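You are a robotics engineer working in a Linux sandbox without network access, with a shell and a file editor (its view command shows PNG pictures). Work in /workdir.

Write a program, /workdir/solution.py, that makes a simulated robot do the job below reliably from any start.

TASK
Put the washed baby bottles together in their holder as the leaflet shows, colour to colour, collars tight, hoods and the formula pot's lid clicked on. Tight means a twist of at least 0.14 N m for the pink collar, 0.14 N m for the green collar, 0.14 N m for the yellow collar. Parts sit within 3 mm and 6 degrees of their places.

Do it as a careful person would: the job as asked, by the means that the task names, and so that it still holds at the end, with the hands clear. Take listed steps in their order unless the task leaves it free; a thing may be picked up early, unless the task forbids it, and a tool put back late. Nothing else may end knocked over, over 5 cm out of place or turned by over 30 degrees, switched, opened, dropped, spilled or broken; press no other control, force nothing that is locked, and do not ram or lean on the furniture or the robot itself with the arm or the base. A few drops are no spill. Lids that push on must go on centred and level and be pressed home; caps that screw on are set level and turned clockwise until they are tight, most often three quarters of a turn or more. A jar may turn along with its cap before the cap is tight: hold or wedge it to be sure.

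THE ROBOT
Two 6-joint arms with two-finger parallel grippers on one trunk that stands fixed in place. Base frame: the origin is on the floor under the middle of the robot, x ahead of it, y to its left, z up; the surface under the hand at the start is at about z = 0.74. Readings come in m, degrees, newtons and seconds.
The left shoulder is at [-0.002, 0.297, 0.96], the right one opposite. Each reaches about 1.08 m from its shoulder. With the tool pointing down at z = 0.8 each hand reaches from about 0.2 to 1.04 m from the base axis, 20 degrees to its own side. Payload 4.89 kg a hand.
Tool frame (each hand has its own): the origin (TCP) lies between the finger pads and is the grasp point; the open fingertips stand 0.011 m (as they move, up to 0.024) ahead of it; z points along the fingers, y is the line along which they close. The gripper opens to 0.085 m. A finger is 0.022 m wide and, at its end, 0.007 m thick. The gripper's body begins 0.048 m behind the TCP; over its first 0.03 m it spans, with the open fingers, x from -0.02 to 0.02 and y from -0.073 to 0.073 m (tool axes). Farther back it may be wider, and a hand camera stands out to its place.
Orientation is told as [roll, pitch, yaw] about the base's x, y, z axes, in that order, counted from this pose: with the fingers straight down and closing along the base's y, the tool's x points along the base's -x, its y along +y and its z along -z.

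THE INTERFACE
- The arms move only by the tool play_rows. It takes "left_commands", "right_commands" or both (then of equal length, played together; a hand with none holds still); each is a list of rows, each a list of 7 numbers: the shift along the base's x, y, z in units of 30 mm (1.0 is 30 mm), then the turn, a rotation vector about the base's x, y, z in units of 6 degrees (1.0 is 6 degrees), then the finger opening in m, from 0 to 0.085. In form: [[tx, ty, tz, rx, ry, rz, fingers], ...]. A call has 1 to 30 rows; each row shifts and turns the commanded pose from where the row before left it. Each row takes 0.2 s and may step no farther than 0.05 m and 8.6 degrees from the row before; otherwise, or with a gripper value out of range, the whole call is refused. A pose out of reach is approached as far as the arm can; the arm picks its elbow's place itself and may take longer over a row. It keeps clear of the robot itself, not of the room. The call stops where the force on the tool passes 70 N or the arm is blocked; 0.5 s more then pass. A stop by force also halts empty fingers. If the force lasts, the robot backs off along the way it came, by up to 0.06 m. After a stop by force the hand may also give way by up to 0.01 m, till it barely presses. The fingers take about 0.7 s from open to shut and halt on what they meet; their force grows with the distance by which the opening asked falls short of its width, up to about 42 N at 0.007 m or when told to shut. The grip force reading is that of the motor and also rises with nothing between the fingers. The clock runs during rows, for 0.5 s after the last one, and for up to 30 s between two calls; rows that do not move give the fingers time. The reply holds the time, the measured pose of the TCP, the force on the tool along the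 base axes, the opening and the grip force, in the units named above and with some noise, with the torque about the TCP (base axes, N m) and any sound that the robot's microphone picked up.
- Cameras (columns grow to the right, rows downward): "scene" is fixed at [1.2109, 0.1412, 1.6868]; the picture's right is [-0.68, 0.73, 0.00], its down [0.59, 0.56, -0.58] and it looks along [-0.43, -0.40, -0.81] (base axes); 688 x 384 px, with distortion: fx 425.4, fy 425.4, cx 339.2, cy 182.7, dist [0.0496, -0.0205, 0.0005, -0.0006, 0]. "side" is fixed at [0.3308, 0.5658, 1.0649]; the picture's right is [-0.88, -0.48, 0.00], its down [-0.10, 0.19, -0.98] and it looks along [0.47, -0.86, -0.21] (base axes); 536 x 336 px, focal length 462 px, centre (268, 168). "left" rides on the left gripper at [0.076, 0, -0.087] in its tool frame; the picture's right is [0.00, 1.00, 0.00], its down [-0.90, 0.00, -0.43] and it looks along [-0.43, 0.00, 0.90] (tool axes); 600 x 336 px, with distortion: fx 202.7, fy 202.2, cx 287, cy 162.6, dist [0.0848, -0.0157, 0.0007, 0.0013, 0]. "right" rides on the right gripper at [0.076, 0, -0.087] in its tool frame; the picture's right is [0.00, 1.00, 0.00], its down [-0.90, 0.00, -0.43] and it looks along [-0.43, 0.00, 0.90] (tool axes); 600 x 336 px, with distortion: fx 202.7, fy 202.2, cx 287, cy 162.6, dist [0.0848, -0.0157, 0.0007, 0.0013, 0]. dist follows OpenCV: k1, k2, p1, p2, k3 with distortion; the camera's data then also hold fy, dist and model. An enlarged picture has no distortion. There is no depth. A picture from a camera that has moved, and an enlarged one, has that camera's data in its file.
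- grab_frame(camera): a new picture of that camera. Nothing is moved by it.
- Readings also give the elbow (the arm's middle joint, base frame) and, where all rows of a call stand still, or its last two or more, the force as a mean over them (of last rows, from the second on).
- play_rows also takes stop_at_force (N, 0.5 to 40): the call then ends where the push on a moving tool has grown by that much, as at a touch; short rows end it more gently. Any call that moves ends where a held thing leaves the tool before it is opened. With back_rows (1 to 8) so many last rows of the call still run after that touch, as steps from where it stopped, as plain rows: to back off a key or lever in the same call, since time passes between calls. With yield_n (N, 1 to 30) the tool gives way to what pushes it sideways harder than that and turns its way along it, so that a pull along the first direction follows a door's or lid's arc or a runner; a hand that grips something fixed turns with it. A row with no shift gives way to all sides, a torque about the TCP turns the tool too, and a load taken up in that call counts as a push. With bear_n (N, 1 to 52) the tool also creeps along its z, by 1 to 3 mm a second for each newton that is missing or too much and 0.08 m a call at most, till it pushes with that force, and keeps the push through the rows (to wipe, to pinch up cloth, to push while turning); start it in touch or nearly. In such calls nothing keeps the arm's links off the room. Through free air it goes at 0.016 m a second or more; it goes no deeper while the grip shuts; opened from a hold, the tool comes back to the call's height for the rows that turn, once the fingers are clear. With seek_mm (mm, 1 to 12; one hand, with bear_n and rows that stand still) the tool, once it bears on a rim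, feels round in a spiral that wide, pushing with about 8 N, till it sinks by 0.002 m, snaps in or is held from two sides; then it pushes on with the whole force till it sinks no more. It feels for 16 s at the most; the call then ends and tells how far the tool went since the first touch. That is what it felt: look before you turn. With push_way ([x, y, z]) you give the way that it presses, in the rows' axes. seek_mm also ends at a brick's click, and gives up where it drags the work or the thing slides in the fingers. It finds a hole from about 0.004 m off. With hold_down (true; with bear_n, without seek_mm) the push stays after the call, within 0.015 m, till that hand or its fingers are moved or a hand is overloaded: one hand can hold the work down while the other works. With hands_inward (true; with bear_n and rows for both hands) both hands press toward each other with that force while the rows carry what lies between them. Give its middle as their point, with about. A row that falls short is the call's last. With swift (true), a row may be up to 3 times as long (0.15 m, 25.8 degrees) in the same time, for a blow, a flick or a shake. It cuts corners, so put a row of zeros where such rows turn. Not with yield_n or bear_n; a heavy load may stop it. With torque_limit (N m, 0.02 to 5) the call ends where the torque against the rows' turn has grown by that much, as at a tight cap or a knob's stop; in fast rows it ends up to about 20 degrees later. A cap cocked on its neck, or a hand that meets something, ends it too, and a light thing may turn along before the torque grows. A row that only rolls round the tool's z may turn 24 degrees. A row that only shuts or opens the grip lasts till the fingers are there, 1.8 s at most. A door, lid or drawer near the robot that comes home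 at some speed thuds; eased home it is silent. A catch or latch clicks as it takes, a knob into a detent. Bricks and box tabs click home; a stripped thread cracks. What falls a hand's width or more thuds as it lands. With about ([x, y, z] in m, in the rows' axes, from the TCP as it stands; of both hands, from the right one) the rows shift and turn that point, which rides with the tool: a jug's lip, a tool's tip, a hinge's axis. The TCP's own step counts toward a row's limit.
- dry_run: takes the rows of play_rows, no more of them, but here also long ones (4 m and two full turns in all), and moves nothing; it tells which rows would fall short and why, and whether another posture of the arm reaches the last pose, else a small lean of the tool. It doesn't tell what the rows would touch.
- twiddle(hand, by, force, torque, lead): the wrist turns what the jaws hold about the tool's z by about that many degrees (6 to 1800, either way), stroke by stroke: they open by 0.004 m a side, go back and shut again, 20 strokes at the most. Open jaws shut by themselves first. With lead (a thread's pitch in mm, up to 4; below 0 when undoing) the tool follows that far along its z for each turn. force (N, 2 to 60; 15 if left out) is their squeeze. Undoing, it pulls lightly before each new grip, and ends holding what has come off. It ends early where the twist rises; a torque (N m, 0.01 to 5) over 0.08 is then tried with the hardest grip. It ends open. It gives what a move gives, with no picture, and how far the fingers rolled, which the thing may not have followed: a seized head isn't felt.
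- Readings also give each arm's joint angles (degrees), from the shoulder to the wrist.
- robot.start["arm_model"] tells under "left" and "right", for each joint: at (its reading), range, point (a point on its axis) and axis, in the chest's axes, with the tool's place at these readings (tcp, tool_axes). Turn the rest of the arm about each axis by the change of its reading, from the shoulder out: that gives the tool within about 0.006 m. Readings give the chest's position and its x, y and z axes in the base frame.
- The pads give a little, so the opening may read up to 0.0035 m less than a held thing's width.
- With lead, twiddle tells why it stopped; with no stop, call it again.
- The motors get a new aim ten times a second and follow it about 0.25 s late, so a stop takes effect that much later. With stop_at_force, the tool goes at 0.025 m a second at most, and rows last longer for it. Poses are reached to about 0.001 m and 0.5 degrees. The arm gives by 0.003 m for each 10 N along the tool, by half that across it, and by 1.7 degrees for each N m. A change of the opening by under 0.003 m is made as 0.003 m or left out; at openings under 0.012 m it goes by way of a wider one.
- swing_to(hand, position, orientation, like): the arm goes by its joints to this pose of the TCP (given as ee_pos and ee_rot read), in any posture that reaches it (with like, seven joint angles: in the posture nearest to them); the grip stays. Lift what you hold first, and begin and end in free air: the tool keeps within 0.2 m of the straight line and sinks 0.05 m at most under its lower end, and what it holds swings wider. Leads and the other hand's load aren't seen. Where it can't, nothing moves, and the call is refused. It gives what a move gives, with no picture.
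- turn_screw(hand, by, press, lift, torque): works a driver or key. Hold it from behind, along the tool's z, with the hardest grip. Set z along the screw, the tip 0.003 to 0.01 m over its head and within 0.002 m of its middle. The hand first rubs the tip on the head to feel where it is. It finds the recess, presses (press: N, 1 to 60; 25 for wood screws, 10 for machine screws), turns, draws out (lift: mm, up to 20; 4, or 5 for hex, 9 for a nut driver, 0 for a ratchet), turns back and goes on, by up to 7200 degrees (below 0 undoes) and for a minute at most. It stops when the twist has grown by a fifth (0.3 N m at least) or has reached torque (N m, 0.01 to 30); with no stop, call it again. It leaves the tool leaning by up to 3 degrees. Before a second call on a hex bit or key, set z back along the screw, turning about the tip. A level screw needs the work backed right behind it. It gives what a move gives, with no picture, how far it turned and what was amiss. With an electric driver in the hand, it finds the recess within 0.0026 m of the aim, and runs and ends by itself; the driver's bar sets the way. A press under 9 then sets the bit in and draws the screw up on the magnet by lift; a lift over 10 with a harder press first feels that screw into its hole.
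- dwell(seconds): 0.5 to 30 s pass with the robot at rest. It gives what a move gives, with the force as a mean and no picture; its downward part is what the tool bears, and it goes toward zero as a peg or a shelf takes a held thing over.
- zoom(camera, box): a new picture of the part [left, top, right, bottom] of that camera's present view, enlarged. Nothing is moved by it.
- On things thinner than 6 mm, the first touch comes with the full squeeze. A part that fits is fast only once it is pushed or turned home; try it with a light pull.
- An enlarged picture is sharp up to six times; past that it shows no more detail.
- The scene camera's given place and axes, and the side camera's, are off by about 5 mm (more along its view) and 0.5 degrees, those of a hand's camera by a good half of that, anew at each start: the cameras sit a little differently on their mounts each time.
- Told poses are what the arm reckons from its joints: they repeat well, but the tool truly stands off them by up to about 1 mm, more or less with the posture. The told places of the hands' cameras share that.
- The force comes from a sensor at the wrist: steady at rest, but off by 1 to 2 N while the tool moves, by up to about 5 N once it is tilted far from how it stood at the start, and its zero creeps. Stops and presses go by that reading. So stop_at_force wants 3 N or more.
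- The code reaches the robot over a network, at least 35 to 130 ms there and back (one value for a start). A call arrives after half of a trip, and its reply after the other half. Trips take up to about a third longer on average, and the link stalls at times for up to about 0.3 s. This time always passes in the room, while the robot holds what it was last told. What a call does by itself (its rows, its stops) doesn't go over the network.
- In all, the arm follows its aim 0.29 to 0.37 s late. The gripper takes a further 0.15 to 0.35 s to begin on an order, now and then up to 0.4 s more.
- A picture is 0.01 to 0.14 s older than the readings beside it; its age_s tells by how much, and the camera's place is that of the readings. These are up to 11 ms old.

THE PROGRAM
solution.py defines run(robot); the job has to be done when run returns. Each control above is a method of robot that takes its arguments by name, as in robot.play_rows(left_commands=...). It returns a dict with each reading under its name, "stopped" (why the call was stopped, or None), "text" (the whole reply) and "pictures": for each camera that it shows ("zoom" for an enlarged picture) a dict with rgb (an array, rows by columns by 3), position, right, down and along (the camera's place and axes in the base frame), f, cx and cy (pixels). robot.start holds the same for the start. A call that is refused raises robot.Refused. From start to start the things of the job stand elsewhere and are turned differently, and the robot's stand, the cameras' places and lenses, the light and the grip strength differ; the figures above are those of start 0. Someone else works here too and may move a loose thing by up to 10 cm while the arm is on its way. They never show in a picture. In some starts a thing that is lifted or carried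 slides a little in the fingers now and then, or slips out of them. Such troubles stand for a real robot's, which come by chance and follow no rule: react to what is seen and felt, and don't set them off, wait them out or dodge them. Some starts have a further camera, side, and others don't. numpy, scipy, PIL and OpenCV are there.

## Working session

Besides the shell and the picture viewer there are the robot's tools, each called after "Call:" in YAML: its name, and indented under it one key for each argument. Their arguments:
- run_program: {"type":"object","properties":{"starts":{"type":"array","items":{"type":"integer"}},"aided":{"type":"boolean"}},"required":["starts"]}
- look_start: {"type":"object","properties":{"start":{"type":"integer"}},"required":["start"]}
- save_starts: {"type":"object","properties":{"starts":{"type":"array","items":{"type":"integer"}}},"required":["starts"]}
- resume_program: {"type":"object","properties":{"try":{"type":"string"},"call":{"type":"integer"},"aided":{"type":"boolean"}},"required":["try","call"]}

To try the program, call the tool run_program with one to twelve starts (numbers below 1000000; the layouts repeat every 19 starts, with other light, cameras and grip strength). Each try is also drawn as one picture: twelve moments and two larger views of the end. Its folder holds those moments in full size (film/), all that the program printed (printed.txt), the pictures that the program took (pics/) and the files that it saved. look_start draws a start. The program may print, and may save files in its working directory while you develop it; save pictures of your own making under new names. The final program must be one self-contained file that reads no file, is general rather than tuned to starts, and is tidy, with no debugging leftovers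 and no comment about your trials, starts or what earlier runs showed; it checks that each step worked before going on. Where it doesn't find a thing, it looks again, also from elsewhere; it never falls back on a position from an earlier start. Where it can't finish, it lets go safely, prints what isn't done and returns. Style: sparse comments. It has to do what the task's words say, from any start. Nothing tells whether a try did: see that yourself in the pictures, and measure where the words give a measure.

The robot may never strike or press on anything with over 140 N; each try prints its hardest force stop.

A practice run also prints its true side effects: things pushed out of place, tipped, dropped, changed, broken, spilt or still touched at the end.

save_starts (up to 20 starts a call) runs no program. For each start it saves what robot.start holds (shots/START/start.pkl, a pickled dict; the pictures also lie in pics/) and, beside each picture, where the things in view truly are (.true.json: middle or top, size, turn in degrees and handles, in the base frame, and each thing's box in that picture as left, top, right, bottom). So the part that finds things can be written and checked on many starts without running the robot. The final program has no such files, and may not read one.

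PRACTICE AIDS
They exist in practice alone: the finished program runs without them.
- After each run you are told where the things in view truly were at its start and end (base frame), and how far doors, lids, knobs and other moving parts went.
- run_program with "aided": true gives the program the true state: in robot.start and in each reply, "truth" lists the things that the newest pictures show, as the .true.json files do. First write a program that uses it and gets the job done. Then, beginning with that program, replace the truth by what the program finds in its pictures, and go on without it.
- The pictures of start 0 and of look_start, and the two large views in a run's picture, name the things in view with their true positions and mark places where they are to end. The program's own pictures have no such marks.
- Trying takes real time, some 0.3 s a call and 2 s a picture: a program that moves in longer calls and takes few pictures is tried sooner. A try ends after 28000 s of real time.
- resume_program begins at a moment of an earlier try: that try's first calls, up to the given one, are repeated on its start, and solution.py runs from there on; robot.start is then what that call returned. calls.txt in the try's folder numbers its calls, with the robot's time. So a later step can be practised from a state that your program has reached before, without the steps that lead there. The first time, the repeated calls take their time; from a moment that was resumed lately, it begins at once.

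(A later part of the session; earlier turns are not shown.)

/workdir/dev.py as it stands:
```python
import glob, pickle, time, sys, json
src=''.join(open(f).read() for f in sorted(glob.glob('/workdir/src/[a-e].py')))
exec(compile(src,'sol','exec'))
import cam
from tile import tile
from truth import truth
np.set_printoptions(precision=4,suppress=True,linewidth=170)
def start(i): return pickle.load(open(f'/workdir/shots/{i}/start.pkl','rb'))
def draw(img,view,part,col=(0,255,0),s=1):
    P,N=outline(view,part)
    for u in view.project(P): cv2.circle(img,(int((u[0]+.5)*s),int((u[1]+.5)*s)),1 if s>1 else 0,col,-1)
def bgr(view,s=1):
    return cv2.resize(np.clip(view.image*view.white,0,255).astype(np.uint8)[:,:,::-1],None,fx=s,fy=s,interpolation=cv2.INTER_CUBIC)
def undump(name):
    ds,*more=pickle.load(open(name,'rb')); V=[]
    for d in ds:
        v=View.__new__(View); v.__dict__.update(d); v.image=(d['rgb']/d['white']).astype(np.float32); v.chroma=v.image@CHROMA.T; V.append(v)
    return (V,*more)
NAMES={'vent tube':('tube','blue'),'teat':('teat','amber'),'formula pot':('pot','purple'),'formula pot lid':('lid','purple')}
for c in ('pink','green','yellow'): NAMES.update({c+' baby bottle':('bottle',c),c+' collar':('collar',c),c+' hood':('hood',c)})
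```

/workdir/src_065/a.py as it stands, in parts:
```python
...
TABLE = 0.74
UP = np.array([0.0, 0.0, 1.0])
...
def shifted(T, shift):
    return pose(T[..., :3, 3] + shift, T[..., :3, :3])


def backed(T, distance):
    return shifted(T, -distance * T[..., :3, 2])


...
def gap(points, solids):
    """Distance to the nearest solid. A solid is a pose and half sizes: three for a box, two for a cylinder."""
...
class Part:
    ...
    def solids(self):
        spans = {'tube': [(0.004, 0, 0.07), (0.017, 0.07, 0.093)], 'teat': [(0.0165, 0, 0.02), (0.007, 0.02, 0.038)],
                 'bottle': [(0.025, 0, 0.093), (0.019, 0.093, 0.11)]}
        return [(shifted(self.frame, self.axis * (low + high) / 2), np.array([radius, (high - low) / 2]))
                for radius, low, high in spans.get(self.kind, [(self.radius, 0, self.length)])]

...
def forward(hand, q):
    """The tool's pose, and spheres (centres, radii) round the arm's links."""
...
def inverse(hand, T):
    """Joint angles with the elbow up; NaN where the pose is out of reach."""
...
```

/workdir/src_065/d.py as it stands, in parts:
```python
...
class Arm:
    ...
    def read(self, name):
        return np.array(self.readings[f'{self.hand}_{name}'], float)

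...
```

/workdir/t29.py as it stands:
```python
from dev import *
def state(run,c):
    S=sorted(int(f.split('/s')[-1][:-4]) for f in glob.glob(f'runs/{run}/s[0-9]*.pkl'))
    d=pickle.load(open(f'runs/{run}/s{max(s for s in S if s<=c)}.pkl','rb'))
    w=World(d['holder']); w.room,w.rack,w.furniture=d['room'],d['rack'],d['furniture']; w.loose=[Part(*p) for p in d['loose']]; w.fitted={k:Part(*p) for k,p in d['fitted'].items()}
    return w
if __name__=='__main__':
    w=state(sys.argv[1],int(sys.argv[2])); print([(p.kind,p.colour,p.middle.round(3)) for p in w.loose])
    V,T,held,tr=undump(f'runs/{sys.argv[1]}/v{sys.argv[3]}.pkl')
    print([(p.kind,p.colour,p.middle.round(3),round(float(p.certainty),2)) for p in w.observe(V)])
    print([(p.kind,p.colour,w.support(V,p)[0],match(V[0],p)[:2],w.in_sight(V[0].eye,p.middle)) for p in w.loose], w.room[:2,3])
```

```bash
cd /workdir && for s in 141 8; do echo == $s; sed -n '/take .* tube/,$p' runs/067_start$s/log.txt | grep -v "track\|confirm" | cut -c1-230; done
```

```text
== 141
98/v16 take right tube blue [0.538 0.151 0.751] 0.9193 err [1.8, 0.5, -0.0] tilt 80/80 open 0.054 slant 40 True 
103/v16   width 0.0323 20.8
106/v17   in hand 0.8726 0.0323 20.7 0.7944 [1.11 0.332 -0.728] prior err [-1.1, 0.7, -0.7] tilt 0/0 fit err [0.0, 1.1, -1.5] tilt 1/0
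112/v17   lowered 0.006967 [0.200 0.000 1.1]
119/v17   tap -0.0003364 tube
121/v18   hole [-0.349 0.146] err [1.3, 1.0, 0.5] tilt 0/0
130/v22 holder left [0.758 -0.155] 0.9451 [0.002 0.003 -0.001] [0.006 0.005 0.007]
134/v23 take left tube blue [0.720 0.213 0.751] 0.8229 err [1.6, 1.1, 0.1] tilt 81/81 open 0.021 slant -140 False 
135/v23 TROUBLE green ('tube',) the fingers met something
136/v23    ! stopped in row 1 (left hand): the arm was blocked (forearm on something outside); the commanded pose is now the measured one
143/v25   hole [0.024 0.002] err [2.3, 1.7, 0.5] tilt 0/0
143/v25   patch ('tube', 'blue') [0.740 0.220 0.765]
151/v29   flat err [0.8, 0.7, 0.6] tilt 80/81 0.914
151/v29     free 0.8146 True False [0.976 0.946 0.981 0.930] err [0.8, 0.7, 0.6] tilt 80/81
151/v29     free 0.8172 True False [0.976 0.945 0.981 0.930] err [0.8, 0.7, 0.6] tilt 80/81
151/v29     free 0.8146 True False [0.976 0.946 0.981 0.930] err [0.8, 0.7, 0.6] tilt 80/81
151/v29     free 0.8128 True False [0.978 0.946 0.981 0.929] err [0.8, 0.7, 0.6] tilt 80/81
151/v29     free 0.3112 False False [0.785 0.582 0.814 0.955] err [27.2, 15.5, -25.7] tilt 7/81
151/v29   pinned (np.False_, array([0.71882681, 0.2127035 , 0.75161105]), 'err [0.8, 0.7, 0.6] tilt 80/81')
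155/v30 take left tube blue [0.977 0.121 0.752] 0.8963 err [1.9, 0.5, 0.5] tilt 81/80 open 0.018 slant 180 False -0.3491
160/v30   pinch 0.0047
165/v30   pinch -0.003
170/v30   pinch -0.003
175/v30    ! stopped in row 1 (left hand): the held thing left the tool; the commanded pose is now the measured one
176/v30   pinch -0.003
181/v30    ! stopped in row 1 (left hand): the held thing left the tool; the commanded pose is now the measured one
182/v30   width 0 20.2
182/v30 TROUBLE green ('tube',) the fingers did not close on the part
189/v32   hole [0.002 0.019] err [2.2, 1.7, 0.5] tilt 0/0
189/v32   patch ('tube', 'blue') [1 0.100 0.755]
198/v36   flat err [1.2, 1.0, 0.8] tilt 81/81 0.8458
198/v36     free 0.7776 True False [0.955 0.953 0.921 0.907] err [1.3, 0.8, 0.8] tilt 82/81
198/v36     free 0.775 True False [0.955 0.952 0.921 0.907] err [1.3, 0.8, 0.8] tilt 82/81
198/v36     free 0.7763 True False [0.949 0.953 0.915 0.909] err [1.3, 0.8, 0.8] tilt 82/81
198/v36     free 0.3537 False True [0.905 0.662 0.947 0.620] err [37.6, -6.1, -25.5] tilt 34/81
198/v36   pinned (np.False_, array([0.9791564 , 0.12299197, 0.75179039]), 'err [1.2, 1.0, 0.8] tilt 81/81')
204/v38 take left tube blue [0.720 0.213 0.751] 0.829 err [1.6, 1.2, 0.0] tilt 80/81 open 0.021 slant -140 False 
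207/v38   width 0.0077 24.6
212/v39   in hand 0.8889 0.0077 25 0.914 [0.343 2.86 3.67] prior err [-0.3, -2.1, -0.8] tilt 80/81 fit err [0.0, 0.8, 2.9] tilt 86/81
213/v39    ! stopped in row 2 (left hand): the arm was blocked (forearm on something outside); the commanded pose is now the measured one
213/v39 TROUBLE green ('tube',) the left arm did not get there: stopped in row 2 (left hand): the arm was blocked (forearm on something outside); the commanded pose is now the measured one
216/v40   in hand 0.8908 0.0077 25 0.9363 [0.099 -0.285 1.58] prior err [0.7, 0.8, 2.9] tilt 86/81 fit err [0.8, 0.5, 4.5] tilt 88/81
217/v40    ! stopped in row 2 (left hand): the arm was blocked (forearm on something outside); the commanded pose is now the measured one
217/v40 TROUBLE in recovery the left arm did not get there: stopped in row 2 (left hand): the arm was blocked (forearm on something outside); the commanded pose is now the measured one
220/v41   in hand 0.8983 0.0077 24.7 0.9351 [0.125 0.159 -0.550] prior err [0.1, -0.3, 4.1] tilt 89/81 fit err [0.2, -0.1, 3.5] tilt 88/81
221/v41    ! stopped in row 2 (left hand): the arm was blocked (forearm on something outside); the commanded pose is now the measured one
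221/v41 TROUBLE in recovery the left arm did not get there: stopped in row 2 (left hand): the arm was blocked (forearm on something outside); the commanded pose is now the measured one
224/v42   in hand 0.8889 0.0077 24.7 0.9429 [0.032 -0.249 -0.472] prior err [1.0, 0.5, 3.9] tilt 88/81 fit err [1.0, 0.2, 3.5] tilt 87/81
225/v42    ! stopped in row 2 (left hand): the arm was blocked (forearm on something outside); the commanded pose is now the measured one
225/v42 TROUBLE in recovery the left arm did not get there: stopped in row 2 (left hand): the arm was blocked (forearm on something outside); the commanded pose is now the measured one
== 8
101/v18 take right tube blue [0.537 0.150 0.751] 0.8559 err [1.5, 0.3, -0.1] tilt 80/80 open 0.054 slant 40 True 
106/v18   width 0.0323 22.2
109/v19   in hand 0.8954 0.0323 22.2 0.8228 [0.643 -0.070 -1.23] prior err [0.2, 0.5, 0.7] tilt 0/0 fit err [0.9, 0.5, -0.5] tilt 1/0
114/v19   lowered 0.006726 [0.100 0.200 0.900]
121/v19   tap -3.635e-05 tube
123/v20   hole [-0.318 0.085] err [0.7, 0.2, 0.5] tilt 0/0
132/v24 holder left [0.759 -0.155] 0.8477 [-0.001 -0.004 -0.001] [-0.004 0.005 -0.005]
139/v27 take left tube blue [0.719 0.212 0.751] 0.8669 err [0.7, -0.2, 0.1] tilt 81/81 open 0.021 slant -140 False 
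141/v27    ! stopped in row 2 (left hand): the arm was blocked (forearm on something outside); the commanded pose is now the measured one
141/v27 TROUBLE green ('tube',) the left arm did not get there: stopped in row 2 (left hand): the arm was blocked (forearm on something outside); the commanded pose is now the measured one
149/v29   hole [-0.106 -0.098] err [0.6, 0.1, 0.5] tilt 0/0
149/v29   patch ('tube', 'blue') [0.740 0.220 0.765]
157/v33   flat err [0.6, -0.1, 0.4] tilt 81/81 0.9145
157/v33     free 0.8197 True False [0.960 0.960 0.973 0.872] err [0.6, -0.1, 0.4] tilt 81/81
157/v33     free 0.8208 True False [0.960 0.961 0.973 0.873] err [0.6, -0.1, 0.4] tilt 81/81
157/v33     free 0.8212 True False [0.959 0.961 0.973 0.872] err [0.6, -0.1, 0.4] tilt 81/81
157/v33     free 0.3172 False True [0.726 0.513 0.723 0.855] err [40.5, 3.2, -21.7] tilt 40/81
157/v33   pinned (np.False_, array([0.7185861 , 0.21190307, 0.75139062]), 'err [0.6, -0.1, 0.4] tilt 81/81')
161/v34 take left tube blue [0.976 0.121 0.751] 0.8992 err [1.3, 0.1, -0.2] tilt 81/80 open 0.018 slant 180 False -0.3491
166/v34   pinch 0.0069
169/v34    ! stopped in row 1 (left hand): the held thing left the tool; the commanded pose is now the measured one
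170/v34   pinch -0.003
175/v34    ! stopped in row 1 (left hand): the held thing left the tool; the commanded pose is now the measured one
176/v34   pinch -0.003
181/v34    ! stopped in row 1 (left hand): the held thing left the tool; the commanded pose is now the measured one
182/v34   pinch -0.003
187/v34   width 0.0075 26.3
188/v34    ! stopped in row 3 (left hand): the held thing left the tool; the commanded pose is now the measured one
188/v34 TROUBLE green ('tube',) the part slipped out of the fingers
195/v36   hole [-0.037 -0.130] err [0.5, 0.2, 0.5] tilt 0/0
195/v36   patch ('tube', 'blue') [0.990 0.120 0.755]
205/v40   flat err [0.9, 0.2, 0.3] tilt 80/81 0.9655
205/v40     free 0.8638 True False [0.935 0.955 0.908 0.890] err [0.9, 0.1, 0.4] tilt 81/81
205/v40     free 0.8638 True False [0.935 0.956 0.909 0.887] err [0.9, 0.1, 0.4] tilt 81/81
205/v40     free 0.8627 True False [0.935 0.955 0.912 0.891] err [0.9, 0.1, 0.4] tilt 81/81
205/v40     free 0.4243 False True [0.909 0.637 0.951 0.579] err [28.0, -2.2, -20.3] tilt 38/81
205/v40     free 0.329 False True [0.703 0.579 0.785 0.531] err [53.7, -39.7, -12.6] tilt 62/81
205/v40   pinned (np.False_, array([0.96488758, 0.14215325, 0.75133804]), 'err [0.9, 0.2, 0.3] tilt 80/81')
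213/v43 take left tube blue [0.720 0.213 0.751] 0.8262 err [1.7, 0.7, -0.5] tilt 81/81 open 0.043 slant -80 False 
218/v43   width 0.0323 20.4
221/v44   in hand 0.8254 0.0323 20.1 0.8501 [3.29 -1.08 -0.359] prior err [-1.6, 2.1, -6.3] tilt 80/90 fit err [1.7, 1.0, -6.7] tilt 85/90
223/v44   set down [0.580 -0.160 0.751] -0.002957
231/v46 take right tube blue [0.590 -0.162 0.751] 0.9158 err [1.9, 0.2, 0.4] tilt 80/81 open 0.054 slant 40 True 
234/v46   width 0.032 19.9
237/v47   in hand 0.894 0.032 20.2 0.8982 [1.05 -0.787 0.601] prior err [-0.3, 1.1, -1.1] tilt 0/1 fit err [0.7, 0.3, -0.5] tilt 1/1
241/v47   lowered 0.00857 [-0.500 0.400 0.200]
248/v47   tap -3.635e-05 tube
250/v48   hole [-0.356 0.032] err [1.2, 0.4, 0.5] tilt 0/0
256/v50 take left tube blue [0.965 0.142 0.751] 0.8949 err [0.9, 0.0, -0.3] tilt 80/81 open 0.018 slant 180 False 
261/v50   pinch 0.0035
266/v50   width 0.0027 21.8
270/v51   in hand 0.9262 0.0027 21.1 0.9139 [0.183 0.856 -0.289] prior err [1.0, 0.6, -0.3] tilt 80/81 fit err [1.2, 1.5, -0.5] tilt 80/81
272/v51   set down [0.580 -0.160 0.751] 7.468e-05
278/v52 take right tube blue [0.581 -0.159 0.751] 0.8048 err [1.1, 0.1, 0.1] tilt 80/81 open 0.054 slant 40 True 
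283/v52   width 0.032 20.2
286/v53   in hand 0.8859 0.032 20.2 0.8627 [2.6 -1.51 0.292] prior err [-0.2, 0.5, -0.4] tilt 0/0 fit err [2.4, -1.0, -0.1] tilt 1/0
292/v53   lowered 0.007867 [-0.100 0.800 0.800]
299/v53   tap -3.635e-05 tube
301/v54   hole [-0.237 0.288] err [0.8, -0.5, 0.5] tilt 0/0
```

View /workdir/runs/067_start141/film.png

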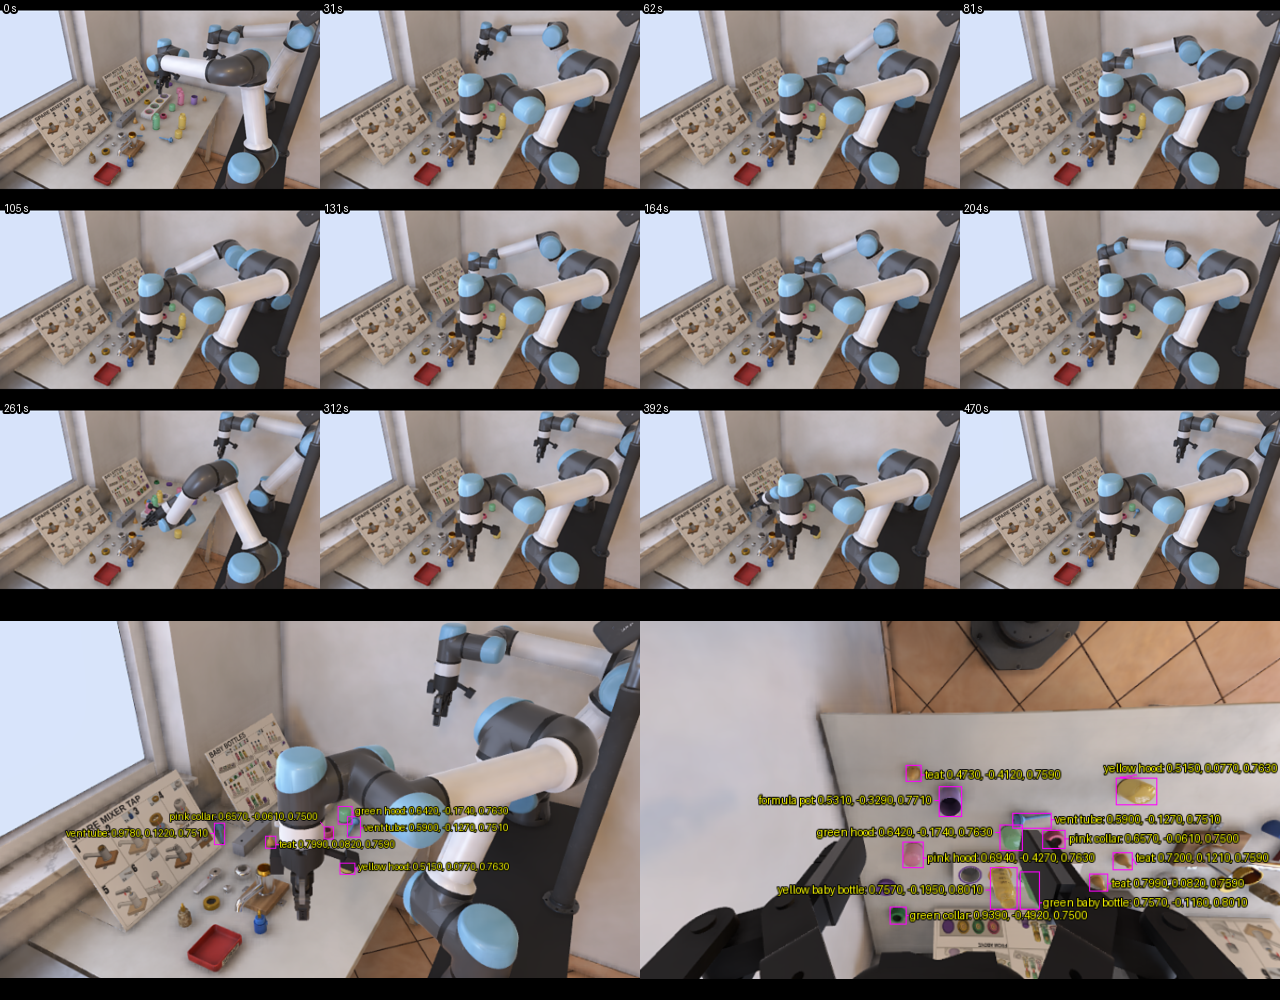

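```bash
cd /workdir && sed -n 200,262p src/a.py; ls runs/067_start141/film; grep -l "blocked" runs/0[3-6]*/log.txt runs/0[3-6]*/printed.txt | tr '\n' ' '; diff <(sed -n '/^def forward/,/^def inverse/p' src_049/a.py) <(sed -n '/^def forward/,/^def inverse/p' src/a.py)
```

```text
def tool_axes(yaw, slant=0.0):
    """Fingers down, slanted towards the heading yaw, with the camera on the other side."""
    return rot(2, yaw) @ rot(1, -np.asarray(slant, float)) @ np.diag([-1.0, 1, -1])


def forward(hand, q):
    """The tool's pose, and spheres (centres, radii) round the arm's links."""
    m = MIRROR[hand]
    R1 = rot(2, q[..., 0])
    R2 = R1 @ rot(1, q[..., 1])
    R3 = R2 @ rot(1, q[..., 2])
    R4 = R3 @ rot(1, -q[..., 3])
    R = R4 @ rot(0, -q[..., 4]) @ rot(1, q[..., 5]) @ FLANGE
    inward, fore = R1[..., 1], R3[..., 2]
    elbow = SHOULDER + UPPER_ARM * R2[..., 2]
    first = elbow + FOREARM * fore
    second = first + WRIST_1 * inward
    third = second + WRIST_2 * R4[..., 0]
    links = [(elbow + 0.03 * inward, 0.07), (elbow + 0.15 * inward, 0.075), (first - 0.012 * inward, 0.053),
             (first + 0.06 * inward, 0.048), (second - 0.015 * R4[..., 0], 0.055), (third, 0.05),
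             (third - 0.02 * R[..., 2], 0.053)] + [(first - d * fore, 0.052) for d in (0.06, 0.13, 0.2, 0.28)]
    T = pose((third + WRIST_3 * R[..., 2]) * m, m[:, None] * R * m)
    return T, np.stack([c * m for c, _ in links], -2), np.array([r for _, r in links])


def inverse(hand, T):
    """Joint angles with the elbow up; NaN where the pose is out of reach."""
    m = MIRROR[hand]
    R = m[:, None] * T[..., :3, :3] * m
    wrist = T[..., :3, 3] * m - WRIST_3 * R[..., 2] - SHOULDER
    out = np.hypot(wrist[..., 0], wrist[..., 1])
    with np.errstate(invalid='ignore'):
        q1 = np.arctan2(wrist[..., 1], wrist[..., 0]) - np.arcsin(WRIST_1 / out)
        R = rot(2, -q1) @ R
        q5 = np.arccos(np.clip(R[..., 1, 2], -1, 1))
        pitch = np.arctan2(-R[..., 0, 2], -R[..., 2, 2])
        r = np.sqrt(out ** 2 - WRIST_1 ** 2) - WRIST_2 * np.cos(pitch)
        z = wrist[..., 2] + WRIST_2 * np.sin(pitch)
        q3 = np.arccos((r * r + z * z - UPPER_ARM ** 2 - FOREARM ** 2) / (2 * UPPER_ARM * FOREARM))
        q2 = np.arctan2(r, z) - np.arctan2(FOREARM * np.sin(q3), UPPER_ARM + FOREARM * np.cos(q3))
        roll = rot(0, q5) @ rot(1, -pitch) @ R @ FLANGE.T
        q = np.stack([q1, q2, q3, q2 + q3 - pitch, q5, np.arctan2(roll[..., 0, 2], roll[..., 0, 0])], -1)
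        return np.where(((q >= JOINT_RANGE[0]) & (q <= JOINT_RANGE[1])).all(-1, keepdims=True), q, np.nan)


def fingertip(opening):
    """How far the fingertips stand ahead of the TCP."""
    return np.sqrt(0.0575 ** 2 - (opening / 2 - 0.0055) ** 2) - 0.033


def gripper_spheres(opening):
    """Spheres (x, y, z, radius) round the gripper in the tool frame; those of the pads come first."""
    y, tip = opening / 2, fingertip(opening)
    finger = [(0.006, y + 0.0035, tip - 0.005, 0.0055), (0.006, y + 0.004, tip - 0.015, 0.0065),
              (0.006, y + 0.007, tip - 0.028, 0.009), (0.008, y + 0.012, tip - 0.042, 0.012),
              (0.006, y + 0.022, tip - 0.052, 0.012), (0.005, y / 2 + 0.041, tip - 0.068, 0.013),
              (0.005, y / 5 + 0.051, tip - 0.091, 0.014)]
    body = [(0, 0.018, -0.069, 0.022), (0, -0.018, -0.069, 0.022), (0, 0, -0.112, 0.04), (0, 0, -0.145, 0.043),
            (0, 0, -0.19, 0.046), (0.081, 0, -0.092, 0.021), (0.052, 0, -0.105, 0.018), (-0.04, 0, -0.097, 0.023)]
    return np.array([(i * a, j * b, z, r) for a, b, z, r in finger for i in (1, -1) for j in (1, -1)] + body)
00_0s.png
01_31s.png
02_62s.png
03_81s.png
04_105s.png
05_131s.png
06_164s.png
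07_204s.png
08_261s.png
09_312s.png
10_392s.png
11_470s.png
runs/067_start141/log.txt runs/067_start8/log.txt runs/067_start141/printed.txt runs/067_start8/printed.txt 
```

```bash
cd /workdir && python -c "
import cv2
im=cv2.imread('runs/067_start141/film/08_261s.png'); print(im.shape)
h,w=im.shape[:2]
cv2.imwrite('v/a.png',cv2.resize(im[h//6:h*5//6,w//3:w*5//6],None,fx=3,fy=3,interpolation=cv2.INTER_CUBIC))"
```

```text
(400, 640, 3)
```

View /workdir/v/a.png

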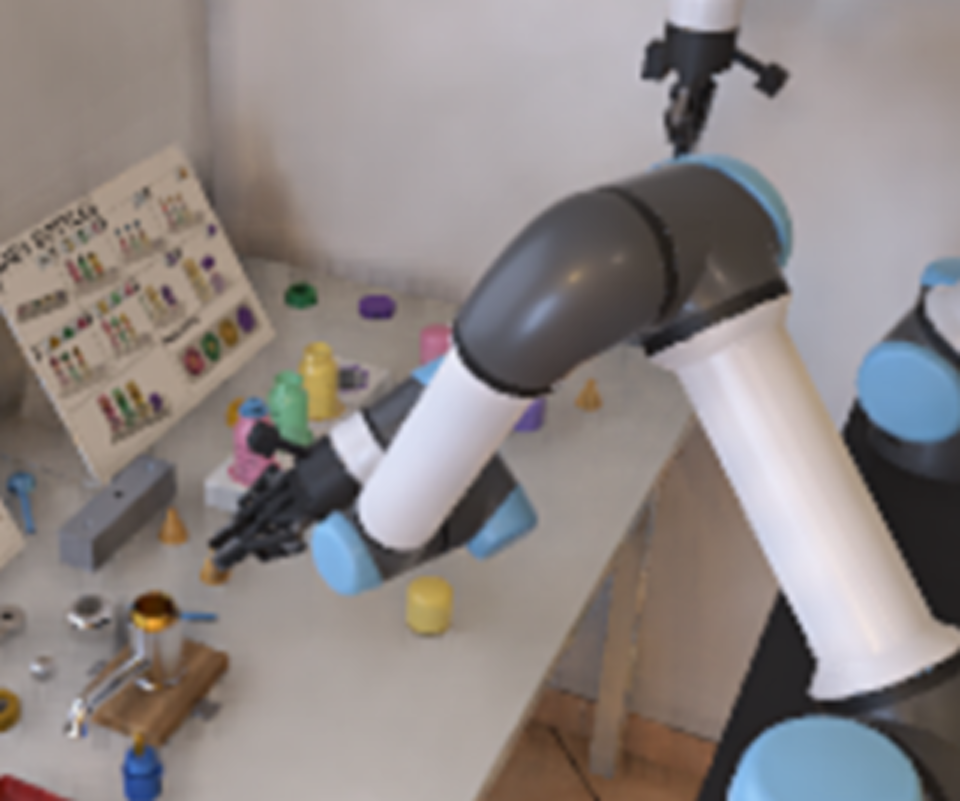

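```bash
cd /workdir && cat > t84.py <<'E'
from t29 import *
for run,c,v,d in (('067_start141',134,23,'g'),('067_start141',204,39,'s'),('067_start8',139,27,'g'),('067_start8',139,26,'g')):
    w=state(run,c); V,T,held,tr=undump(f'runs/{run}/v{v}.pkl')
    print(run,v,T[:3,3],'steep',np.degrees(np.arccos(-T[2,2])))
    for k in (0,0.5,1):
        P=backed(T,-0.06*k) if d=='g' else shifted(T,-UP*0.03*k)
        q=inverse('left',P); _,C,r=forward('left',q)
        g=gap(C,w.solids())-r
        print('  ',np.degrees(q).round(0),'first',C[2],'table',(C[:,2]-r-TABLE).round(3),'solids',g.round(3))
    print([(p.kind,p.colour,p.middle.round(3)) for p in w.loose if p.kind=='hood'])
E
python t84.py
```

```text
067_start141 23 [0.6647 0.1708 0.7994] steep 54.50056021583206
   [  26.   48.  107.  188.  137. -131.] first [0.4957 0.2204 0.8863] table [0.433 0.428 0.093 0.098 0.083 0.15  0.159 0.149 0.213 0.276 0.349] solids [0.446 0.493 0.124 0.181 0.228 0.208 0.217 0.169 0.223 0.282 0.354]
   [  24.   51.  105.  191.  135. -134.] first [0.5104 0.2338 0.8662] table [0.416 0.411 0.073 0.078 0.063 0.133 0.141 0.129 0.193 0.258 0.331] solids [0.424 0.464 0.102 0.153 0.2   0.191 0.199 0.145 0.197 0.257 0.329]
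   [  22.   54.  103.  193.  134. -136.] first [0.5254 0.2472 0.8463] table [0.398 0.393 0.053 0.058 0.042 0.115 0.124 0.11  0.174 0.239 0.313] solids [0.398 0.435 0.083 0.124 0.171 0.177 0.183 0.121 0.172 0.231 0.304]
[]
067_start141 39 [ 0.5806 -0.1385  0.7935] steep 59.702498662850346
   [ 22.  54.  98. 185.  37. 128.] first [0.555  0.2373 0.862 ] table [0.399 0.394 0.069 0.074 0.059 0.126 0.133 0.123 0.185 0.247 0.318] solids [0.399 0.435 0.058 0.115 0.162 0.145 0.154 0.105 0.163 0.227 0.302]
   [ 22.  56.  97. 186.  37. 128.] first [0.555  0.2373 0.847 ] table [0.388 0.383 0.054 0.059 0.044 0.111 0.118 0.109 0.171 0.234 0.305] solids [0.386 0.423 0.056 0.106 0.155 0.142 0.15  0.098 0.153 0.215 0.29 ]
   [ 22.  58.  97. 187.  37. 128.] first [0.555  0.2373 0.832 ] table [0.376 0.371 0.039 0.044 0.029 0.096 0.103 0.094 0.157 0.221 0.293] solids [0.373 0.411 0.056 0.097 0.15  0.137 0.146 0.092 0.143 0.204 0.277]
[]
067_start8 27 [0.7656 0.2169 0.8293] steep 19.60392077051909
   [  10.   51.   60.   96.  103. -127.] first [0.7472 0.3148 1.0835] table [0.417 0.412 0.29  0.295 0.292 0.267 0.283 0.313 0.339 0.365 0.394] solids [0.398 0.414 0.193 0.198 0.21  0.206 0.209 0.213 0.241 0.278 0.333]
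   [   9.   52.   64.  101.  103. -128.] first [0.7394 0.322  1.055 ] table [0.414 0.409 0.262 0.267 0.264 0.239 0.255 0.289 0.319 0.349 0.384] solids [0.395 0.409 0.164 0.169 0.181 0.189 0.2   0.189 0.221 0.265 0.324]
   [   9.   52.   67.  105.  103. -128.] first [0.7315 0.3291 1.0266] table [0.41  0.405 0.234 0.239 0.235 0.211 0.227 0.264 0.299 0.333 0.373] solids [0.39  0.402 0.135 0.139 0.152 0.161 0.177 0.164 0.202 0.25  0.314]
[]
067_start8 26 [0.6603 0.1667 0.7939] steep 59.20130051425574
   [  28.   52.  106.  192.  142. -131.] first [0.4919 0.2059 0.8614] table [0.414 0.409 0.068 0.073 0.058 0.128 0.135 0.125 0.19  0.254 0.328] solids [0.427 0.476 0.123 0.174 0.227 0.208 0.218 0.161 0.208 0.264 0.333]
   [  25.   54.  104.  195.  140. -134.] first [0.5075 0.2204 0.8427] table [0.397 0.392 0.05  0.055 0.039 0.112 0.12  0.106 0.172 0.237 0.311] solids [0.402 0.447 0.1   0.145 0.198 0.191 0.2   0.137 0.183 0.238 0.308]
   [  23.   57.  102.  198.  139. -137.] first [0.5232 0.2349 0.8244] table [0.38  0.375 0.031 0.036 0.02  0.097 0.104 0.088 0.154 0.219 0.294] solids [0.377 0.419 0.076 0.117 0.17  0.17  0.181 0.113 0.158 0.214 0.284]
[]
```

```bash
cd /workdir && for r in $(ls -d runs/*_start8 runs/*_start27 runs/*_start103 runs/*_start122 runs/*_start46 runs/*_start65 runs/*_start84 2>/dev/null | sort); do echo "== $r: $(cat $r/printed.txt | tr '\n' '/' | cut -c1-200)"; [ -f $r/log.txt ] && grep -A3 "take .* tube blue \[0.9" $r/log.txt | cut -c1-150; done 2>&1 | tail -90
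```

```text
== runs/025_start8: holder [ 0.7583 -0.155 ] 0.888 0.9523 [ 0.0016  0.0012 -0.0006] [-0.0013 -0.0031 -0.0076]/45.0/
== runs/030_start8: not done: [] set()/
146/v26 take left tube blue [0.974 0.123 0.752] 0.6119 err [-1.1, 2.4, 0.7] tilt 80/80 open 0.043 slant -115 False
152/v26   width 0.0323 26.7
156/v27   in hand 0.7801 0.7001 [0.971 -0.134 -1.35] prior err [3.1, 0.9, 0.8] tilt 80/80 fit err [4.0, 0.8, -0.6] tilt 80/80
158/v27   set down [0.540 -0.120 0.752] -0.0009397
== runs/035_start103: At the green well: the part slipped out of the fingers./The bottles and the pot are put together./
== runs/041_start122: At the green well: the part slipped out of the fingers./At the purple well: the part slipped out of the fingers./The bottles and the pot are put together./
== runs/046_start8: Stopping: a move was refused: -0.001 is not a number from 0 to 0.085./Not done: bottle in the pink well, bottle in the green well, bottle in the yellow well, tube in the pink well, tube in the green w
== runs/055_start8: At the pink well: the part slipped out of the fingers./At the pink well: the part slipped out of the fingers./At the pink well: the part slipped out of the fingers./At the yellow well: the part slippe
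178/v37 take left tube blue [0.976 0.121 0.751] 0.8985 err [1.3, 0.3, 0.1] tilt 80/80 open 0.018 slant 180 False -0.3491
181/v37   pinch 0.0052
186/v37    ! stopped in row 1 (left hand): the held thing left the tool; the commanded pose is now the measured one
187/v37   pinch -0.003
--
278/v50 take left tube blue [0.961 0.143 0.751] 0.9186 err [1.0, 0.2, -0.1] tilt 80/81 open 0.018 slant 180 False 
283/v50   width 0.0027 22
287/v51   in hand 0.9252 0.0027 21.6 0.9415 [0.093 0.069 -0.291] prior err [0.8, 0.3, 0.4] tilt 80/80 fit err [0.9, 0.4, 0.1] tilt 81/80
289/v51   set down [0.520 -0.160 0.751] -0.0001575
== runs/056_start8: At the green well: the part slipped out of the fingers./At the green well: the part slipped out of the fingers./At the pink well: the fingers did not close on the part./At the pink well: the part slip
160/v43 take left tube blue [0.976 0.121 0.751] 0.9048 err [1.4, -0.0, 0.2] tilt 81/80 open 0.018 slant 180 False -0.3491
165/v43    ! stopped in row 1 (left hand): the held thing left the tool; the commanded pose is now the measured one
166/v43   pinch -0.003
170/v43   pinch 0.0062
--
327/v75 take left tube blue [0.975 0.123 0.751] 0.9073 err [1.0, -0.0, -0.1] tilt 81/81 open 0.018 slant 0 False -0.3491
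332/v75   pinch 0.0038
335/v75   pinch -0.003
340/v75   pinch 0.0062
--
366/v82 take left tube blue [0.973 0.128 0.750] 0.8326 err [1.5, 0.0, -0.5] tilt 80/81 open 0.043 slant 100 False 
371/v82   width 0.0323 20.2
375/v83   in hand 0.9338 0.0323 20.6 0.9432 [0.160 -0.148 -0.075] prior err [-0.8, 0.5, -1.5] tilt 80/81 fit err [-0.6, 0.4, -1.6] tilt 80/81
377/v83   set down [0.620 -0.140 0.751] -0.001478
== runs/067_start103: At the green well: the holder cannot be measured./The bottles and the pot are put together./
216/v44 take left tube blue [0.978 0.120 0.751] 0.9125 err [3.1, -0.9, -0.3] tilt 81/80 open 0.021 slant 90 False 
221/v44   width 0.0075 25.7
224/v45   in hand 0.3333 0.0075 25.5 0.5592 [-0.661 0.310 0.154] prior err [-2.3, 0.1, -3.7] tilt 81/93 fit err [-3.0, 0.4, -3.5] tilt 83/93
226/v45   set down [0.580 -0.160 0.751] 0.01092
== runs/067_start27: At the yellow well: the part slipped out of the fingers./The bottles and the pot are put together./
194/v33 take left tube blue [0.976 0.121 0.751] 0.8957 err [0.6, -0.3, 0.1] tilt 81/80 open 0.018 slant 180 False -0.3491
198/v33    ! stopped in row 1 (left hand): the held thing left the tool; the commanded pose is now the measured one
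199/v33   pinch -0.003
204/v33   pinch -0.003
--
245/v42 take left tube blue [0.965 0.141 0.751] 0.8679 err [-0.0, 0.4, 0.4] tilt 81/81 open 0.043 slant 95 False 
249/v42   width 0.0325 19.4
253/v43   in hand 0.8323 0.032 20.3 0.8974 [3.07 -0.649 5.29] prior err [-0.6, 0.7, -7.5] tilt 81/95 fit err [2.5, 0.1, -2.2] tilt 86/95
255/v43   set down [0.580 -0.160 0.751] 0.003437
== runs/067_start8: At the green well: the left arm did not get there: stopped in row 2 (left hand): the arm was blocked (forearm on something outside); the commanded pose is now the measured one./At the green well: the 
161/v34 take left tube blue [0.976 0.121 0.751] 0.8992 err [1.3, 0.1, -0.2] tilt 81/80 open 0.018 slant 180 False -0.3491
166/v34   pinch 0.0069
169/v34    ! stopped in row 1 (left hand): the held thing left the tool; the commanded pose is now the measured one
170/v34   pinch -0.003
--
256/v50 take left tube blue [0.965 0.142 0.751] 0.8949 err [0.9, 0.0, -0.3] tilt 80/81 open 0.018 slant 180 False 
261/v50   pinch 0.0035
266/v50   width 0.0027 21.8
270/v51   in hand 0.9262 0.0027 21.1 0.9139 [0.183 0.856 -0.289] prior err [1.0, 0.6, -0.3] tilt 80/81 fit err [1.2, 1.5, -0.5] tilt 80/81
```

```bash
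cd /workdir && cat > t85.py <<'E'
import glob,re,collections
S=collections.defaultdict(list)
for f in sorted(glob.glob('runs/0[56]*/log.txt')):
    if int(f[5:8])<55: continue
    L=open(f).read().splitlines()
    for i,l in enumerate(L):
        if ' take ' in l and ' tube ' in l and ' False' in l:
            t=l.split(); op=t[t.index('open')+1]; sl=t[t.index('slant')+1]; sk=t[t.index('slant')+3:] 
            j=i+1
            while j<len(L) and 'TROUBLE' not in L[j] and 'set down' not in L[j] and 'in hand' not in L[j]: j+=1
            res='ok' if j<len(L) and 'in hand' in L[j] else L[j].split(')')[-1] if j<len(L) else '?'
            pin=[x.split()[-1] for x in L[i:j] if ' pinch ' in x]
            if op=='0.018': print(f[5:-8],t[0],t[2],l[l.index('['):l.index(']')+1],l[l.index('err'):l.index('open')],sl,sk,pin,res)
            S[op,tuple(sk)].append(res=='ok')
for k,v in sorted(S.items()): print(k,sum(v),len(v))
E
python t85.py | cut -c1-200; cat t13.py
```

```text
055_start10 256/v48 left [0.750 0.107 0.751] err [0.1, 1.6, -0.0] tilt 80/81  180 [] [] ok
055_start10 287/v53 right [0.515 -0.343 0.751] err [1.1, 2.1, -0.1] tilt 81/81  180 [] ['-0.003']  the part slipped out of the fingers
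055_start10 311/v58 right [0.373 -0.056 0.751] err [0.5, 1.6, -0.1] tilt 80/81  0 [] []  the part slipped out of the fingers
055_start2 306/v68 right [0.924 0.020 0.752] err [1.6, -0.4, 0.6] tilt 81/80  0 [] ['0.003'] ok
055_start3 174/v38 left [0.908 0.078 0.751] err [0.4, 0.5, 0.0] tilt 80/80  180 [] []  the part slipped out of the fingers
055_start6 166/v37 right [0.742 0.142 0.760] err [2.1, -4.1, -11.8] tilt 95/118  0 [] ['-0.003', '-0.003', '-0.003']  the fingers did not close on the part
055_start6 200/v42 right [0.751 0.138 0.760] err [4.1, -4.9, -13.2] tilt 95/121  180 [] ['-0.003', '-0.003', '-0.003']  the fingers did not close on the part
055_start6 236/v49 left [0.783 0.133 0.750] err [-0.2, 0.4, -0.5] tilt 80/81  180 [] ['0.0034']  the part slipped out of the fingers
055_start6 303/v58 right [0.812 0.112 0.751] err [0.9, -1.2, 0.1] tilt 80/81  0 [] []  the part slipped out of the fingers
055_start6 319/v61 right [0.769 0.199 0.751] err [0.4, 0.2, -0.2] tilt 80/81  0 [] []  the part slipped out of the fingers
055_start8 178/v37 left [0.976 0.121 0.751] err [1.3, 0.3, 0.1] tilt 80/80  180 ['-0.3491'] ['0.0052', '-0.003', '-0.003']  the part slipped out of the fingers
055_start8 278/v50 left [0.961 0.143 0.751] err [1.0, 0.2, -0.1] tilt 80/81  180 [] [] ok
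055_start9 201/v42 right [0.528 -0.234 0.751] err [0.1, 1.1, -0.0] tilt 80/81  0 [] []  the part slipped out of the fingers
056_start1 255/v56 right [0.821 -0.148 0.751] err [0.5, 0.0, 0.3] tilt 81/81  180 [] [] ok
056_start10 195/v44 left [0.750 0.106 0.751] err [0.1, 1.5, 0.2] tilt 80/81  180 [] [] ok
056_start10 262/v56 right [0.565 -0.241 0.751] err [0.9, 1.5, 0.1] tilt 80/81  0 [] [] ok
056_start2 397/v102 right [0.923 0.019 0.752] err [1.1, -0.6, 0.7] tilt 81/80  0 [] [] ok
056_start8 160/v43 left [0.976 0.121 0.751] err [1.4, -0.0, 0.2] tilt 81/80  180 ['-0.3491'] ['-0.003', '0.0062', '0.0055']  the fingers did not close on the part
056_start8 327/v75 left [0.975 0.123 0.751] err [1.0, -0.0, -0.1] tilt 81/81  0 ['-0.3491'] ['0.0038', '-0.003', '0.0062']  the fingers did not close on the part
056_start8 410/v91 right [0.697 -0.003 0.752] err [0.6, 0.7, 0.5] tilt 80/81  0 [] []  the part slipped out of the fingers
056_start9 397/v96 right [0.464 -0.155 0.751] err [0.4, 0.8, -0.1] tilt 80/81  0 [] ['-0.003', '0.0034'] ok
057_start11 370/v92 right [0.793 -0.061 0.781] err [-1.2, 1.1, -1.4] tilt 79/79  0 ['0.1745'] [] ok
057_start13 131/v27 right [0.702 -0.023 0.751] err [1.2, -0.4, 0.4] tilt 81/81  0 [] [] ok
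057_start14 508/v124 right [0.872 -0.216 0.751] err [1.3, 1.7, 0.5] tilt 80/81  0 [] [] ok
057_start3 295/v68 left [0.910 0.077 0.751] err [1.7, -0.0, 0.1] tilt 80/80  180 [] [] ok
057_start5 327/v72 right [0.596 -0.013 0.751] err [-0.3, -1.4, 0.1] tilt 80/81  0 [] []  the part slipped out of the fingers
057_start7 332/v82 right [0.687 -0.039 0.751] err [1.3, 0.8, 0.1] tilt 81/81  0 [] [] ok
057_start7 373/v87 right [0.634 0.084 0.751] err [1.0, -0.2, -0.2] tilt 80/81  0 [] []  the part slipped out of the fingers
057_start7 455/v108 left [1.08 0.077 0.752] err [-0.7, 1.1, 0.5] tilt 81/80  0 ['0.3491'] ['-0.003', '-0.003', '-0.003']  the fingers did not close on the part
058_start1014 35/v14 left [1.08 0.077 0.752] err [-0.7, 0.9, 0.8] tilt 81/80  0 ['0.1745'] [] ?
058_start26 35/v14 left [1.08 0.076 0.752] err [-0.8, -0.0, 0.5] tilt 81/80  0 ['0.1745'] [] ok
058_start45 35/v14 left [1.08 0.077 0.752] err [-0.6, 0.9, 0.8] tilt 81/80  0 ['0.1745'] ['-0.003'] ok
058_start64 35/v14 left [1.08 0.077 0.752] err [0.1, 1.4, 0.5] tilt 81/80  0 ['0.1745'] [] ok
058_start7 35/v14 left [1.08 0.077 0.752] err [0.6, 0.9, 0.5] tilt 81/80  0 ['0.1745'] [] ok
058_start83 34/v14 left [1.08 0.076 0.752] err [-0.9, 0.3, 0.7] tilt 81/80  0 ['0.1745'] [] ?
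059_start1014 35/v14 left [1.08 0.076 0.752] err [-1.1, 0.4, 0.7] tilt 81/80  0 ['0.1745'] [] ok
059_start102 35/v14 left [1.08 0.076 0.751] err [1.6, -0.2, 0.4] tilt 81/80  0 ['0.1745'] [] ok
059_start121 35/v14 left [1.08 0.076 0.752] err [-1.3, 0.3, 0.8] tilt 81/80  0 ['0.1745'] [] ok
059_start26 35/v14 left [1.08 0.076 0.751] err [-0.7, 0.0, 0.5] tilt 81/80  0 ['0.1745'] [] ok
059_start45 34/v14 left [1.08 0.077 0.752] err [-0.9, 0.8, 0.9] tilt 81/80  0 ['0.1745'] ['-0.003', '-0.003', '-0.003', '-0.003'] ?
059_start64 35/v14 left [1.08 0.076 0.752] err [-0.0, -0.1, 0.6] tilt 81/80  0 ['0.1745'] [] ok
059_start7 35/v14 left [1.08 0.077 0.752] err [0.3, 0.6, 0.7] tilt 81/80  0 ['0.1745'] [] ok
059_start83 34/v14 left [1.08 0.076 0.752] err [-1.3, -0.2, 0.8] tilt 81/80  0 ['0.1745'] [] ok
060_start0 197/v41 right [0.960 -0.226 0.751] err [1.4, 0.8, -0.0] tilt 80/81  0 [] []  the part slipped out of the fingers
060_start16 186/v38 right [0.491 -0.224 0.751] err [-1.1, 1.4, -0.2] tilt 81/81  0 [] [] ok
060_start16 349/v74 right [0.499 -0.225 0.751] err [-0.2, 1.0, -0.3] tilt 81/81  180 [] ['0.0037'] ok
060_start16 425/v88 right [0.642 -0.124 0.751] err [-1.3, 1.7, 0.2] tilt 80/81  0 [] [] ok
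060_start25 266/v60 right [0.563 -0.491 0.751] err [-0.9, -0.2, -0.1] tilt 81/81  0 ['0.1745'] []  the part slipped out of the fingers
064_start26 262/v44 left [1.08 0.077 0.751] err [-0.1, 0.7, 0.4] tilt 80/80  0 ['0.3491'] [] ok
064_start45 235/v39 left [1.08 0.074 0.750] err [2.9, -1.9, -0.5] tilt 81/80  0 ['0.3491'] []  the fingers met something
064_start45 259/v46 left [1.08 0.073 0.750] err [2.8, -2.8, -0.6] tilt 80/81  0 ['0.1745'] [] ok
064_start7 247/v42 left [1.08 0.077 0.752] err [0.4, 0.6, 0.6] tilt 81/80  0 ['0.3491'] [] ok
064_start83 224/v36 left [1.08 0.076 0.752] err [2.0, 0.3, 0.8] tilt 81/80  0 ['0.3491'] [] ok
065_start102 224/v35 left [1.08 0.078 0.751] err [-0.8, 1.5, 0.3] tilt 81/80  0 ['0.3491'] [] ok
065_start121 232/v38 left [1.08 0.077 0.752] err [0.4, 1.0, 0.5] tilt 81/80  0 ['0.3491'] [] ok
065_start26 224/v35 left [1.08 0.076 0.751] err [0.4, 0.4, 0.5] tilt 80/80  0 ['0.3491'] [] ok
065_start64 224/v35 left [1.08 0.078 0.751] err [1.7, 1.9, 0.3] tilt 81/80  0 ['0.3491'] [] ok
067_start141 155/v30 left [0.977 0.121 0.752] err [1.9, 0.5, 0.5] tilt 81/80  180 ['-0.3491'] ['0.0047', '-0.003', '-0.003', '-0.003']  the fingers did not close on the part
067_start27 194/v33 left [0.976 0.121 0.751] err [0.6, -0.3, 0.1] tilt 81/80  180 ['-0.3491'] ['-0.003', '-0.003', '0.005', '0.005']  the part slipped out of the fingers
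067_start8 161/v34 left [0.976 0.121 0.751] err [1.3, 0.1, -0.2] tilt 81/80  180 ['-0.3491'] ['0.0069', '-0.003', '-0.003', '-0.003']  the part slipped out of the fingers
067_start8 256/v50 left [0.965 0.142 0.751] err [0.9, 0.0, -0.3] tilt 80/81  180 [] ['0.0035'] ok
('0.018', ()) 16 29
('0.018', ('-0.3491',)) 0 6
('0.018', ('0.1745',)) 13 17
('0.018', ('0.3491',)) 7 9
('0.021', ()) 18 34
('0.043', ()) 6 6
('0.054', ()) 33 60
from dev import *
def world(i):
    H,R,L=pickle.load(open(f'v/w{i}.pkl','rb')); w=World(H); w.rack=R; w.loose=[Part(*p) for p in L]; w.furnish(pickle.load(open('v/leaf.pkl','rb'))[i]); return w
def slant(p): return np.degrees(np.arccos(np.clip(-p.grasp[:3,2]@p.part.axis,-1,1)))
def sim(i):
    w=world(i); Q={h:inverse(h,PARKED[h]) for h in MIRROR}; Q0=dict(Q)
    pl=Planner(w,lambda h:Q[h]); out=[]; t=time.time()
    def run(plan,rise):
        h=plan.hand; part=plan.part; G=plan.grasp
        for o in MIRROR:
            if o!=h: Q[o]=Q0[o]
        st='a'
        try:
            pl.route(h,backed(G,standoff(part)),plan.bite.opening); Q[h]=inverse(h,shifted(G,UP*lift(part))); st='b'
            w.loose.remove(part); S=part.spheres(); load=np.c_[apply(np.linalg.inv(G)@part.frame,S[:,:3]),S[:,3]]
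            pl.route(h,shifted(plan.place,UP*rise),plan.bite.width,load)
        except Trouble as e:
            out.append(f'ROUTE{st}!{part.kind}')
            if part in w.loose: w.loose.remove(part)
        Q[h]=inverse(h,backed(plan.place,standoff(part)))
        if h=='left': Q[h]=Q0[h]
    complete={step:w.seat(*step) for step in STEPS}
    for p in list(w.loose):
        if p.kind!='bottle' and not pl.graspable(p,[],complete):
            st=pl.staging(p,'green')
            if st: out.append(f'<{p.kind} {st.hand[0]}{np.degrees(st.slant):.0f}>'); run(st,0.03); w.loose.append(st.goal)
    for kind,well in STEPS:
        for _ in range(5):
            goal=w.seat(kind,well); parts=[p for p in w.loose if (p.kind,p.colour)==(kind,goal.colour)]
            p=pl.best(parts,well)
            if p is None: out.append(f'FAIL!{kind}{well[0]}{(parts[0].middle-w.holder[:3,3])[:2].round(2)}'); w.loose.remove(parts[0]); w.fitted[kind,well]=goal; p=None; break
            if pl.least<0: out.append('~' if pl.least>-0.004 else '~~~')
            if p.fits: break
            out.append(f'[{p.part.kind[:2]} {p.hand[0]}{np.degrees(p.slant):.0f}/{p.bite.opening*1000:.0f}{chr(107)*int(p.bite.skew!=0)}]'); run(p,0.03); w.loose.append(settled(p.goal))
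        if p is None: continue
        run(p,0.03+ENTRIES[kind]); w.fitted[kind,well]=goal
        if slant(p)>1 and kind!='tube' or p.bite.opening!=bites(p.part)[0].opening: out.append(f'{kind[:2]}{slant(p):.0f}'+'t'*int(p.bite.opening!=bites(p.part)[0].opening))
        try:
            if kind=='collar':
                a=np.degrees(pl.stroke(goal,w.stack(well))[1])
                if a<320: out.append(f's{a:.0f}')
            if kind!='teat':
                P=pl.pressing('right',goal.at(goal.length),RIMS.get(kind,0.0),w.stack(well))
                if P is None: out.append('NOPRESS'+kind)
                elif P[2,2]>-0.999: out.append(f'p{kind[:2]}{np.degrees(np.arccos(-P[2,2])):.0f}')
        except Trouble as e: out.append('!'+str(e))
    print(i,f'{time.time()-t:.0f}s',' '.join(out),flush=True)
if __name__=='__main__':
    for i in map(int,sys.argv[1:]): sim(i)
```

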